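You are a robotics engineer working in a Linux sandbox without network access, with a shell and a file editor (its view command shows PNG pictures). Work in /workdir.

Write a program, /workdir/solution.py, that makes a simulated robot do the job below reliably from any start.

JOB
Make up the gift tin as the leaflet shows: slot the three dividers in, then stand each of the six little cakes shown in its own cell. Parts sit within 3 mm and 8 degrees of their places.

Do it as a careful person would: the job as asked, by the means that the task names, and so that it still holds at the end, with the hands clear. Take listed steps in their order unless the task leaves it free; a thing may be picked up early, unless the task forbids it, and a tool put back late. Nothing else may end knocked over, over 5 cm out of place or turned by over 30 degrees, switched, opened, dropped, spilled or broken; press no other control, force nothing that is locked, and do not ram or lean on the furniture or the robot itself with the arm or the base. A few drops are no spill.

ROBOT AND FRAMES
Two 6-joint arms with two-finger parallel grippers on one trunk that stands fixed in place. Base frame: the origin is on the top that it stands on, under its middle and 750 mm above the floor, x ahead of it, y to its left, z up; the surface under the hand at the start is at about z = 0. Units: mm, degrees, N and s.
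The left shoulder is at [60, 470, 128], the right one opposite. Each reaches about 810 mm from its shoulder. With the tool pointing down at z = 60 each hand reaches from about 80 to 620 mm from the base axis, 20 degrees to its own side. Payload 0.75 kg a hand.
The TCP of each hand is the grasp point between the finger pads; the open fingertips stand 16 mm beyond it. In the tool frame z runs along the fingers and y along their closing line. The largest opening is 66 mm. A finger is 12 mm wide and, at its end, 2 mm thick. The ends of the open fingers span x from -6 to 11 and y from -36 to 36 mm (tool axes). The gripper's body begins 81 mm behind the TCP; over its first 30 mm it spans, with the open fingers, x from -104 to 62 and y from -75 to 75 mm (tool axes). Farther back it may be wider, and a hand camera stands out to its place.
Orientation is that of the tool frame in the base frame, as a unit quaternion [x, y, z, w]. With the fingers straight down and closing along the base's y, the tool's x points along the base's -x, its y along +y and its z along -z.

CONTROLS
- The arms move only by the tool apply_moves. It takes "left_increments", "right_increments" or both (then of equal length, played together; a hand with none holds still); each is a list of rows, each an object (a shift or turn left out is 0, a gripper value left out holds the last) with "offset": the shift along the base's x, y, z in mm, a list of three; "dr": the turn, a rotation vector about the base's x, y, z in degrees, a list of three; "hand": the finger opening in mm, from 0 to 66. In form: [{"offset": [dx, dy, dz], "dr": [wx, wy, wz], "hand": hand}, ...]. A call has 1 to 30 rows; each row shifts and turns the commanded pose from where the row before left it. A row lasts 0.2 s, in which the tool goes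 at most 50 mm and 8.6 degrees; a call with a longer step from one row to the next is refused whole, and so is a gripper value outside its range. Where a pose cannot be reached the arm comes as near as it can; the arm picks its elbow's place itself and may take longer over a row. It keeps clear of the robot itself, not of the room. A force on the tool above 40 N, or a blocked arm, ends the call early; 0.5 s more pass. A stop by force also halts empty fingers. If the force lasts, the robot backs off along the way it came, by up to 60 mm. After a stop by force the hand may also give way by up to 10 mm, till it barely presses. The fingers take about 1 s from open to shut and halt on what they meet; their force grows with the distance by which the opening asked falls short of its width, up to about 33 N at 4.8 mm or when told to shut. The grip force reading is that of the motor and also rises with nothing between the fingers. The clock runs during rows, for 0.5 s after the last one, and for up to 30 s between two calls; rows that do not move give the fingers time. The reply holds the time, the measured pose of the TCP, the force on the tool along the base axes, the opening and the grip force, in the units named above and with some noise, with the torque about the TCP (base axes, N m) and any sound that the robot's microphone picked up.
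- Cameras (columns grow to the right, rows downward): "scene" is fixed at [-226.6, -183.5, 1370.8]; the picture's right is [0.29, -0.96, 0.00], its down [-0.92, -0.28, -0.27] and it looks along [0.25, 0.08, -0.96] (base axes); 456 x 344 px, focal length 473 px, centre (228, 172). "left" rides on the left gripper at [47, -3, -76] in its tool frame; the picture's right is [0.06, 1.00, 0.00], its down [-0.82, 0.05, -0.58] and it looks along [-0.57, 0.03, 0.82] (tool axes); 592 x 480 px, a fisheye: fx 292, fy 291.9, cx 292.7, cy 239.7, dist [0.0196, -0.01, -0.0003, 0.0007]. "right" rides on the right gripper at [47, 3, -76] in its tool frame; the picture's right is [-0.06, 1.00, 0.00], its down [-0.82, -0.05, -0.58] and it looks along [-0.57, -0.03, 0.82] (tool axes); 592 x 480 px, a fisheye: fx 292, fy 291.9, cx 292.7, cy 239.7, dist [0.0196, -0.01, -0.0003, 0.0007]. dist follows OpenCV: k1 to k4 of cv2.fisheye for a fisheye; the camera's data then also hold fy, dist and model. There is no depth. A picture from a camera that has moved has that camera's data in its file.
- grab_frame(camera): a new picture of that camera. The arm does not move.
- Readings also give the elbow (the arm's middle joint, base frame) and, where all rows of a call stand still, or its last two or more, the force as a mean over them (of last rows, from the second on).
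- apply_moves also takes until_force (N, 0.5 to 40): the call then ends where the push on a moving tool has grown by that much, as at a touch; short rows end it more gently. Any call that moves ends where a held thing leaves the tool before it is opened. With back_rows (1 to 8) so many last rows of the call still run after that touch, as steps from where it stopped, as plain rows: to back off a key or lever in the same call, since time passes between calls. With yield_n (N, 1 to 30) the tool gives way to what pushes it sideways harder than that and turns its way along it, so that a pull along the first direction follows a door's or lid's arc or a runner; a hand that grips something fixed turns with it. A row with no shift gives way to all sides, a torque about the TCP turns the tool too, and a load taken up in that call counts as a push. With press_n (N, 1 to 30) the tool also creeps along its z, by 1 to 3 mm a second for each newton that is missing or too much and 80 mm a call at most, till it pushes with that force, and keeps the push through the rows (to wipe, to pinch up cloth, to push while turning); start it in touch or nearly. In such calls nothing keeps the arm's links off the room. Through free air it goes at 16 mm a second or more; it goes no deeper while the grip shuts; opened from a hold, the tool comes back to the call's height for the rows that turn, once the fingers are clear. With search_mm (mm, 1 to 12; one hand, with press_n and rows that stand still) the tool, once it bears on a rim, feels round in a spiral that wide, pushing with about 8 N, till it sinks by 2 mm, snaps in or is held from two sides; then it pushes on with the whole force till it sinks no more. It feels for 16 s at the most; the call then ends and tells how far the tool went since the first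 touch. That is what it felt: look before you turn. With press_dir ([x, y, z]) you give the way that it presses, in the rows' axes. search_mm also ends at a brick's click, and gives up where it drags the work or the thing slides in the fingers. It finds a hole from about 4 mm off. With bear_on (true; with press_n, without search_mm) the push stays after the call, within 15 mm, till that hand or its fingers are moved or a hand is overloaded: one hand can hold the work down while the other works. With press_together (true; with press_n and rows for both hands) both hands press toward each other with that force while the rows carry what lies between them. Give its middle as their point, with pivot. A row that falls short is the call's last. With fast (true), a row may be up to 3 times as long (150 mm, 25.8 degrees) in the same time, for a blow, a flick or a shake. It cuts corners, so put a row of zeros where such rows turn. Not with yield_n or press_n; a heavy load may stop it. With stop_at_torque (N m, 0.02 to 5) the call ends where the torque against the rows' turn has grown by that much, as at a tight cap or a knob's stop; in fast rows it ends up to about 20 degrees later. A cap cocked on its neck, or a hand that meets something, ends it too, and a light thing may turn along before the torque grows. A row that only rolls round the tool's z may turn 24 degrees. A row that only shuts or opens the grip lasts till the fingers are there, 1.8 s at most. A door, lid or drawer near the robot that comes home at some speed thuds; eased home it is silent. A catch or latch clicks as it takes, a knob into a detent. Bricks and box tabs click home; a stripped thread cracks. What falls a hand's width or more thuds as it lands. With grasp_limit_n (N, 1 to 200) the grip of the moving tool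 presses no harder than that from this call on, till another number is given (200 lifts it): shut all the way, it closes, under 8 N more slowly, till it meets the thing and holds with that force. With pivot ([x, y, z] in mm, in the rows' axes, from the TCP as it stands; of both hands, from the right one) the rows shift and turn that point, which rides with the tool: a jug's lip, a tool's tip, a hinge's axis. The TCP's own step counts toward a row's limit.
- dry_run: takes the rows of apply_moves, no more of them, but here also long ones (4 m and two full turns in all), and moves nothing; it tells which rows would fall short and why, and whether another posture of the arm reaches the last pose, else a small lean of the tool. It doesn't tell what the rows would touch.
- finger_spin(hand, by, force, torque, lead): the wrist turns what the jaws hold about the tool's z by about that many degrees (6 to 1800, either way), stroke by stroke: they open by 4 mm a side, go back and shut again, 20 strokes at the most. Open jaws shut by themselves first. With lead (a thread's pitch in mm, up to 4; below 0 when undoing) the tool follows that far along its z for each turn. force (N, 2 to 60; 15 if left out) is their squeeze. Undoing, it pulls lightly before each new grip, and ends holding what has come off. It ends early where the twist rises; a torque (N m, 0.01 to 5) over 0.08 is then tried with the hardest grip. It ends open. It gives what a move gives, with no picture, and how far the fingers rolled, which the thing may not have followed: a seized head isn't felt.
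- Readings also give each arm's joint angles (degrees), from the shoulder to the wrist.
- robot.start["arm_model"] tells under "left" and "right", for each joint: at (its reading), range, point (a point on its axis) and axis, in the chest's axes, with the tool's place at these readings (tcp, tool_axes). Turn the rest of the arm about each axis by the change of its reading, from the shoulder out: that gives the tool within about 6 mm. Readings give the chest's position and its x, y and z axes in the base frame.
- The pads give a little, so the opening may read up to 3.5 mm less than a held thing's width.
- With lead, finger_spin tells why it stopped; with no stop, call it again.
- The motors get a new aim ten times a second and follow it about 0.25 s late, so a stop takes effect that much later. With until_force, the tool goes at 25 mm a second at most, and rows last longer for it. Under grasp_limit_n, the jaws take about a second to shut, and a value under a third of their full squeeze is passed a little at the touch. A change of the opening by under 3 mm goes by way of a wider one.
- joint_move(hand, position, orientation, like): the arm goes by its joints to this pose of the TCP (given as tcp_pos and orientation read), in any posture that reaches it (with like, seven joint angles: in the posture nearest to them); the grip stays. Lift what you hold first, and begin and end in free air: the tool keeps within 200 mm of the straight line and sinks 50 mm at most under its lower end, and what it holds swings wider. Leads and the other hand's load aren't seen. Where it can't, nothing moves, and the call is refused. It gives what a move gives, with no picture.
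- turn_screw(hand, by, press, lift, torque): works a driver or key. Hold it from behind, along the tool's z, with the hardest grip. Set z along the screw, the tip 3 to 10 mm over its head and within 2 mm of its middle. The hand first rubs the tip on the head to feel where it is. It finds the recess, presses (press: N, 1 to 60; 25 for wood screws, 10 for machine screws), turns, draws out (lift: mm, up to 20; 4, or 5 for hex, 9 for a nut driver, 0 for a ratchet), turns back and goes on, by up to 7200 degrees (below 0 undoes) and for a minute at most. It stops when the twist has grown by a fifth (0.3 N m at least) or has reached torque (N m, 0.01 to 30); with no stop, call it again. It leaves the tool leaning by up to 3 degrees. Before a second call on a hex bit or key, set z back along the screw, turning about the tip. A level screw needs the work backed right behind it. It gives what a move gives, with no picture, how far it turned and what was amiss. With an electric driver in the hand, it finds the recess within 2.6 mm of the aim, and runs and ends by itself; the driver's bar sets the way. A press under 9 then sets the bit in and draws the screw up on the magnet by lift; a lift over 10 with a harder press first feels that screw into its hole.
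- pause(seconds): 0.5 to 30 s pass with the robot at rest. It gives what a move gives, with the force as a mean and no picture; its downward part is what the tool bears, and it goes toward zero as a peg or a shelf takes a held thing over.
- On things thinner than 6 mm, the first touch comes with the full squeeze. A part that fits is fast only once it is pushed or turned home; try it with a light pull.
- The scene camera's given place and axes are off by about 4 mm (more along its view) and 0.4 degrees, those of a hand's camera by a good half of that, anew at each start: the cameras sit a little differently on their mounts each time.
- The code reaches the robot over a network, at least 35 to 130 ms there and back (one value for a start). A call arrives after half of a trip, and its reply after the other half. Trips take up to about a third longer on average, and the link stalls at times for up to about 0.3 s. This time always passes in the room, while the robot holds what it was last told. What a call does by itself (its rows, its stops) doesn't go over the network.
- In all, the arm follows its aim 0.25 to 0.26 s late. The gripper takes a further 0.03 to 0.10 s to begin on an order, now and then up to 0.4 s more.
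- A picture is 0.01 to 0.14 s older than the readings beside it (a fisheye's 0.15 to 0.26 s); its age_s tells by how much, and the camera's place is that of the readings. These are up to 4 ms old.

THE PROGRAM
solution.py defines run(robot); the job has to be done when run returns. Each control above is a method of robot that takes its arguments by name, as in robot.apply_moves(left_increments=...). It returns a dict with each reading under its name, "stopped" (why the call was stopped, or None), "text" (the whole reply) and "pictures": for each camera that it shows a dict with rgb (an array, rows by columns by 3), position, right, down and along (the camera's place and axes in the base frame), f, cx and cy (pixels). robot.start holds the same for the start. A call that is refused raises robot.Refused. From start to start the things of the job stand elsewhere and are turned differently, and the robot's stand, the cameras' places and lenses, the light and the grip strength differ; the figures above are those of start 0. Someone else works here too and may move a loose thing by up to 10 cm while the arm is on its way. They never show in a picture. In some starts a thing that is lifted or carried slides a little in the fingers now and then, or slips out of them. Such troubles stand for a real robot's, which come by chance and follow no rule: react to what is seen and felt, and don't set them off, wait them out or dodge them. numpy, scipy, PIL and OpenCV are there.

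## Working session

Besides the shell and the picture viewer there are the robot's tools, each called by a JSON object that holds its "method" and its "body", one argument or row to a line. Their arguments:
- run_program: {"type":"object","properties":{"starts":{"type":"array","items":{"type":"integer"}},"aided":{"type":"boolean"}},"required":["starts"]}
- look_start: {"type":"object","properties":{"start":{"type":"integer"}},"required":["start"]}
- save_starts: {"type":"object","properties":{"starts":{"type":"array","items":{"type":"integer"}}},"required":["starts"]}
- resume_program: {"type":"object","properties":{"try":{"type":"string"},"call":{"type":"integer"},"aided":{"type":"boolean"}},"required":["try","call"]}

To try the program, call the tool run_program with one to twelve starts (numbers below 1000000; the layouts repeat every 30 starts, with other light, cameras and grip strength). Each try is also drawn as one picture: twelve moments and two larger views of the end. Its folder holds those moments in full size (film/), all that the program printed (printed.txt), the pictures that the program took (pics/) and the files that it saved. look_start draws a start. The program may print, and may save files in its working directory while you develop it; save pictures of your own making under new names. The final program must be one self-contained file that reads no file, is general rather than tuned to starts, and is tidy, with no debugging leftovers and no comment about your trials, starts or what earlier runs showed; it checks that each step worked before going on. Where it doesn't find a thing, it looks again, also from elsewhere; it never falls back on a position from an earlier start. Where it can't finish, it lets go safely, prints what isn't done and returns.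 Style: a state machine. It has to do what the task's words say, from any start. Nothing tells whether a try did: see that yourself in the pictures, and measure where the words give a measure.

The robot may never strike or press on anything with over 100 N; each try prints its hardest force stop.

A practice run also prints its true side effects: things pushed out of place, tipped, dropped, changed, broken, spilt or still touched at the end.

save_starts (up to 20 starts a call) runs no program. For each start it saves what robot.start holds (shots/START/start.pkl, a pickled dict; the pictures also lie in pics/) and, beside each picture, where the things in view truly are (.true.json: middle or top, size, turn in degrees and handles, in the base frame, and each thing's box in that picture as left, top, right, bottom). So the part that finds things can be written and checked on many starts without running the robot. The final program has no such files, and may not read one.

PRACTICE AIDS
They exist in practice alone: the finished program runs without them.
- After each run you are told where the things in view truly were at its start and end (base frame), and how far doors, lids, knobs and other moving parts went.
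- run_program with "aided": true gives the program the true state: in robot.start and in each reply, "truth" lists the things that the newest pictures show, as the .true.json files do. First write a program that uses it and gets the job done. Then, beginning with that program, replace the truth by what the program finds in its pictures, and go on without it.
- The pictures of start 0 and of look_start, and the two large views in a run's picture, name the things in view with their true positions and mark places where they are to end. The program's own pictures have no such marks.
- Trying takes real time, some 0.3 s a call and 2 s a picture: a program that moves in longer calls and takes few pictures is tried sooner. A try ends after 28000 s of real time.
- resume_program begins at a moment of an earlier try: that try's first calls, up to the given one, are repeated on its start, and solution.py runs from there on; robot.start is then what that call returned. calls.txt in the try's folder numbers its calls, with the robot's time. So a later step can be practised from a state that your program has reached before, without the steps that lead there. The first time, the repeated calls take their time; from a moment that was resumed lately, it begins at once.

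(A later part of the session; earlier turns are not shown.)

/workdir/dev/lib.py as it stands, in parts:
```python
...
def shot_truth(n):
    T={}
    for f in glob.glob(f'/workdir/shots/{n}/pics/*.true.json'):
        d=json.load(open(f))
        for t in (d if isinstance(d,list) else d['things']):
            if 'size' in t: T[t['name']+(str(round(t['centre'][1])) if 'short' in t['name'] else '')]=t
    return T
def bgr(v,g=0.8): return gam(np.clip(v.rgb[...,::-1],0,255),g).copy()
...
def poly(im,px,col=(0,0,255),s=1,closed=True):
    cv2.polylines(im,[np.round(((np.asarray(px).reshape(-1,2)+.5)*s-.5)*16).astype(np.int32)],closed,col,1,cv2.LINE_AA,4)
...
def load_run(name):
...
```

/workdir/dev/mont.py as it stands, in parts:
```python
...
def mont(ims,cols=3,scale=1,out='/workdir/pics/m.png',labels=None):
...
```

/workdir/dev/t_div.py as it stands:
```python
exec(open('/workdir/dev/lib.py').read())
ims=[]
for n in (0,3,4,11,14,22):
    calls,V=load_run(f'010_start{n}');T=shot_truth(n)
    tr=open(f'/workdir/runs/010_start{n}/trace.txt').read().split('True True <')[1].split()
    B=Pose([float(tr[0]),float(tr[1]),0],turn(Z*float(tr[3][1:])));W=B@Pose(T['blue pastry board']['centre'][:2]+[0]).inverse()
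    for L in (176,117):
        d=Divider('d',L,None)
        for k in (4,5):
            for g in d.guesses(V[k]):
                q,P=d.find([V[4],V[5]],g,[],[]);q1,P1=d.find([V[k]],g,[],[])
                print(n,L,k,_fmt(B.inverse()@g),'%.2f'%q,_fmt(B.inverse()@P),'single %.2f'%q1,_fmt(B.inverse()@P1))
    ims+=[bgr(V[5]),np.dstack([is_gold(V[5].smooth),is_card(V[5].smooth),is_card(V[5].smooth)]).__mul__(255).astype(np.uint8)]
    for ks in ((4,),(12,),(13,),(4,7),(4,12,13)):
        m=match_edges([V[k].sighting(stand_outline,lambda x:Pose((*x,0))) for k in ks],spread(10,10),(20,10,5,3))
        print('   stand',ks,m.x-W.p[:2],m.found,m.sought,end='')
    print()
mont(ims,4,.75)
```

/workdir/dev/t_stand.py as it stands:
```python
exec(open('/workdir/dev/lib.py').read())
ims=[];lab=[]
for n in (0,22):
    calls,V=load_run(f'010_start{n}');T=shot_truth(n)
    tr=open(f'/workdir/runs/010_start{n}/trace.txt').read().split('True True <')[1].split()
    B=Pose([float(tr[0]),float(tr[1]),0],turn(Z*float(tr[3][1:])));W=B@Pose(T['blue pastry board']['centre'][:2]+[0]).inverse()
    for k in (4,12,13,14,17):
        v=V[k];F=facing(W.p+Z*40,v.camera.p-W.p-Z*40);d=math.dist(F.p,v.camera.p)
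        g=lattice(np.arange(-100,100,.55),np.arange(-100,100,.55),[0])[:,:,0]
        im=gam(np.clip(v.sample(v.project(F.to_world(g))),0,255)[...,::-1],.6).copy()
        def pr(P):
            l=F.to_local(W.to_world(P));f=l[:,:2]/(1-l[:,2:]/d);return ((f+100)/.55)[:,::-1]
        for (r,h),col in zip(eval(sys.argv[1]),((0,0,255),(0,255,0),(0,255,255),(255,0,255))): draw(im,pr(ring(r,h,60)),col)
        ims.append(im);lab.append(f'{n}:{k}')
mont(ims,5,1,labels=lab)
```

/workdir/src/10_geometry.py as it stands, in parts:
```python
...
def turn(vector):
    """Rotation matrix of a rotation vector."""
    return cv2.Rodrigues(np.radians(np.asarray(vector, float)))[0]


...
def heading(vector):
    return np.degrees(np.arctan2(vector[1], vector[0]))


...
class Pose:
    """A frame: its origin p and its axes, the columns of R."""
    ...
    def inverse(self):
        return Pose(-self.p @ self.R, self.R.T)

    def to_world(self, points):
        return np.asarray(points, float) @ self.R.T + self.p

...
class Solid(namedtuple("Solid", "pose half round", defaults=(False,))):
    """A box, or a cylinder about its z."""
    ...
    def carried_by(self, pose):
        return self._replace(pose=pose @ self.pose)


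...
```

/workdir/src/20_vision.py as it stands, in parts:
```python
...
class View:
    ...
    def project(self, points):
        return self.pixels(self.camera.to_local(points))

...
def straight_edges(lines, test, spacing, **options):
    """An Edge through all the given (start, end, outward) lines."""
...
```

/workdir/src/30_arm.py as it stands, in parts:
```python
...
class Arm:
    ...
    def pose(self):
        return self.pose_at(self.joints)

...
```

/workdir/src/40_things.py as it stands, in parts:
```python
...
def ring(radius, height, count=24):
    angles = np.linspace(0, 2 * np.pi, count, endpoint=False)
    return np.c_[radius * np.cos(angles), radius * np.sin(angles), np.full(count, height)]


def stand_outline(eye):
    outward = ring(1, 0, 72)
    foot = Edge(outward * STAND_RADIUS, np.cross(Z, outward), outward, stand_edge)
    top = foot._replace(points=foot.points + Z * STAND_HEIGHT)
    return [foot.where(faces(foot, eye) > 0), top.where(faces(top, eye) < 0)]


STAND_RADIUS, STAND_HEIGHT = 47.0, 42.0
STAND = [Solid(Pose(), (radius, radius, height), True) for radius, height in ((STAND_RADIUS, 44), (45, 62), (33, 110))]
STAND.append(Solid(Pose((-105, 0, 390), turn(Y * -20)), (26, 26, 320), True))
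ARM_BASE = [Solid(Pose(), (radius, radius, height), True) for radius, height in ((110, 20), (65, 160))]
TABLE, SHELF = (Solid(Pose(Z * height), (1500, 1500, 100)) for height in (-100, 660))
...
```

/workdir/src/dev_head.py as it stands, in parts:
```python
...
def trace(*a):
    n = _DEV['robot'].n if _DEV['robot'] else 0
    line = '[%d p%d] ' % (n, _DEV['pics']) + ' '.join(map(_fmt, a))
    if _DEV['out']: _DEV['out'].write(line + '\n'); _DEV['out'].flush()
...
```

View /workdir/pics/m.png

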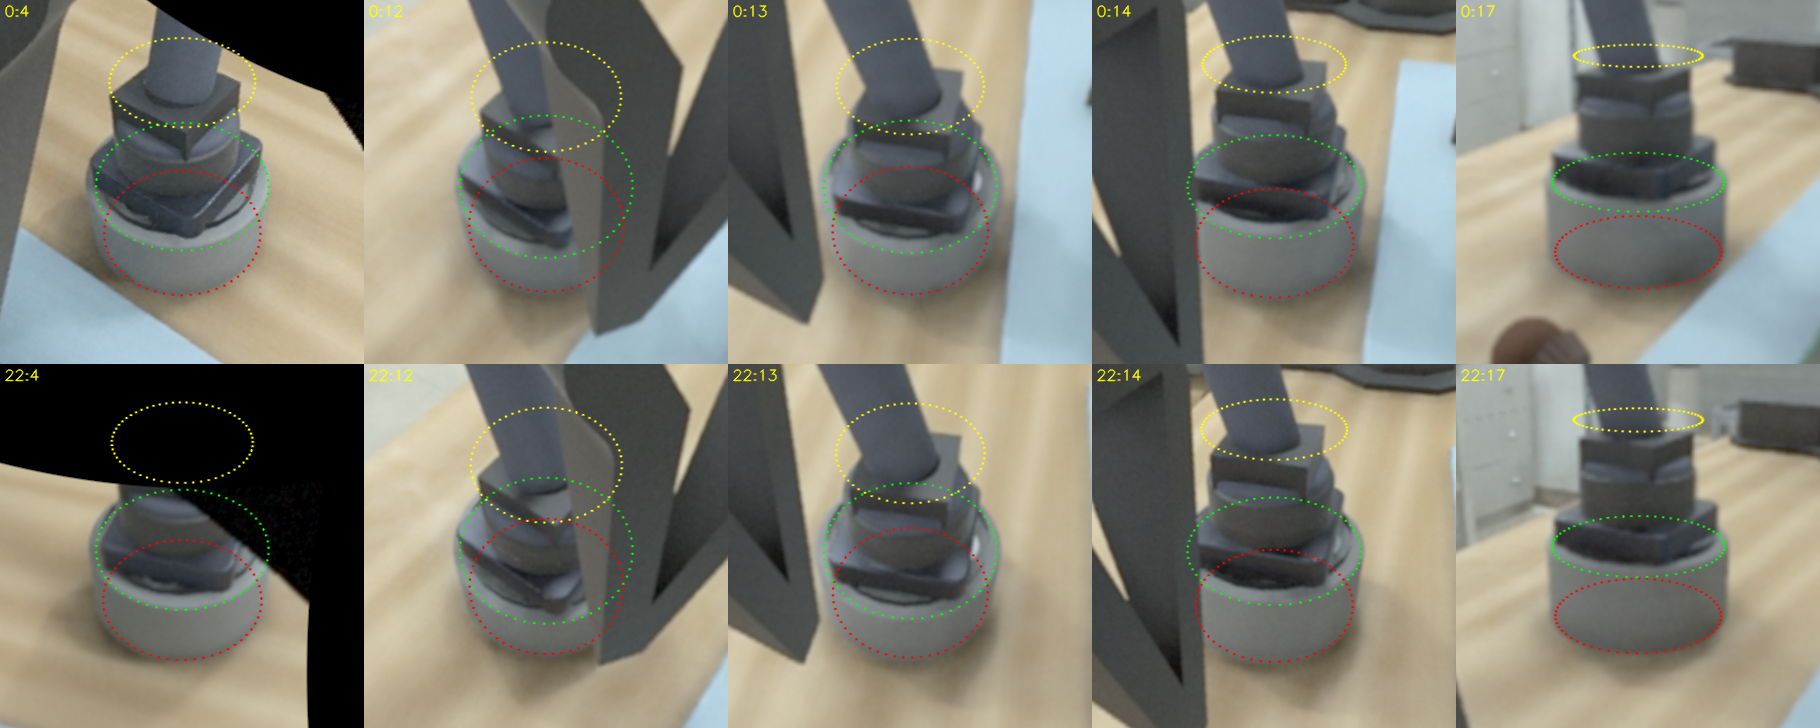

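```bash
cd /workdir && python - <<'EOF'
s=open('src/40_things.py').read()
a=s.index("def stand_outline");b=s.index("STAND.append")
s=s[:a]+'''def stand_outline(eye):
    """The two upright sides of the round foot of the camera's stand."""
    aside = np.degrees(np.arccos(min(STAND_RADIUS / math.hypot(*eye[:2]), 1)))
    sides = [turn(Z * (heading(eye) + angle))[:, 0] for angle in (-aside, aside)]
    return [straight_edges([(side * STAND_RADIUS + Z * 8, side * STAND_RADIUS + Z * 36, side) for side in sides], stand_edge, 2)]


STAND_RADIUS = 50.0
STAND = [Solid(Pose(), (radius, radius, height), True) for radius, height in ((STAND_RADIUS, 40), (32, 103))]
STAND.append(Solid(Pose(), (36, 36, 58)))
'''+s[b:]
s=s.replace("STAND.append(Solid(Pose((-105, 0, 390), turn(Y * -20)), (26, 26, 320), True))","STAND.append(Solid(Pose((-105, 0, 390), turn(Y * -20)), (22, 22, 320), True))")
open('src/40_things.py','w').write(s)
s=open('dev/t_div.py').read()
s=s.replace("for L in (176,117):","for L in ():").replace("((4,),(12,),(13,),(4,7),(4,12,13))","((4,13),(12,13),(4,12),(4,12,13))").replace("mont(ims,4,.75)","")
exec(s)
s=open('dev/t_stand.py').read()
ims=[]
for n in (0,22):
    calls,V=load_run(f'010_start{n}');T=shot_truth(n)
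    tr=open(f'/workdir/runs/010_start{n}/trace.txt').read().split('True True <')[1].split()
    B=Pose([float(tr[0]),float(tr[1]),0],turn(Z*float(tr[3][1:])));W=B@Pose(T['blue pastry board']['centre'][:2]+[0]).inverse()
    for k in (12,13,17):
        v=V[k];im=bgr(v)
        for so in [s.carried_by(W) for s in STAND]+[s.carried_by(W@Pose((60,470,0))) for s in ARM_BASE]:
            if so.round:
                for h in (np.arange(-300,320,60) if so.half[2]>300 else [so.half[2]]): poly(im,v.project(so.pose.to_world(ring(so.half[0],h))))
        ims.append(im)
mont(ims[:3],3,1)
EOF
```

```text
   stand (4, 13) [-0.4  -3.61] [20  0] [28 14]   stand (12, 13) [ 5.06 -3.64] [8 0] [14 28]   stand (4, 12) [ 2.67 -2.08] [17 11] [28 14]   stand (4, 12, 13) [ 2.67 -2.08] [17 10  0] [28 14 20]
   stand (4, 13) [ 1.74 -1.82] [14  4] [14 28]   stand (12, 13) [ 1.56 -1.4 ] [0 4] [14 28]   stand (4, 12) [ 2.03 -1.63] [14  0] [14 14]   stand (4, 12, 13) [ 1.81 -1.76] [14  0  4] [14 14 28]
   stand (4, 13) [ 1.21 -0.95] [14  4] [14 28]   stand (12, 13) [ 1.15 -0.82] [0 3] [14 28]   stand (4, 12) [3.62 0.71] [14  0] [14 14]   stand (4, 12, 13) [ 1.22 -0.94] [14  0  4] [14 14 28]
   stand (4, 13) [ 0.28 -1.37] [ 2 28] [ 4 28]   stand (12, 13) [ 0.21 -0.77] [ 7 28] [14 28]   stand (4, 12) [-1.63  0.4 ] [0 5] [ 1 14]   stand (4, 12, 13) [ 0.22 -0.82] [ 0  7 28] [ 3 14 28]
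   stand (4, 13) [ 1.86 -2.79] [14  2] [28 28]   stand (12, 13) [ 0.9  -1.09] [3 3] [14 28]   stand (4, 12) [ 2.65 -2.26] [14  5] [28 14]   stand (4, 12, 13) [ 2.31 -2.46] [14  1  2] [28 14 28]
   stand (4, 13) [-0.67 -1.36] [12 14] [14 15]   stand (12, 13) [-0.57  0.04] [11 14] [14 18]   stand (4, 12) [ 0.55 -0.71] [12 12] [14 14]   stand (4, 12, 13) [ 0.01 -0.62] [11 12 14] [14 14 20]
```

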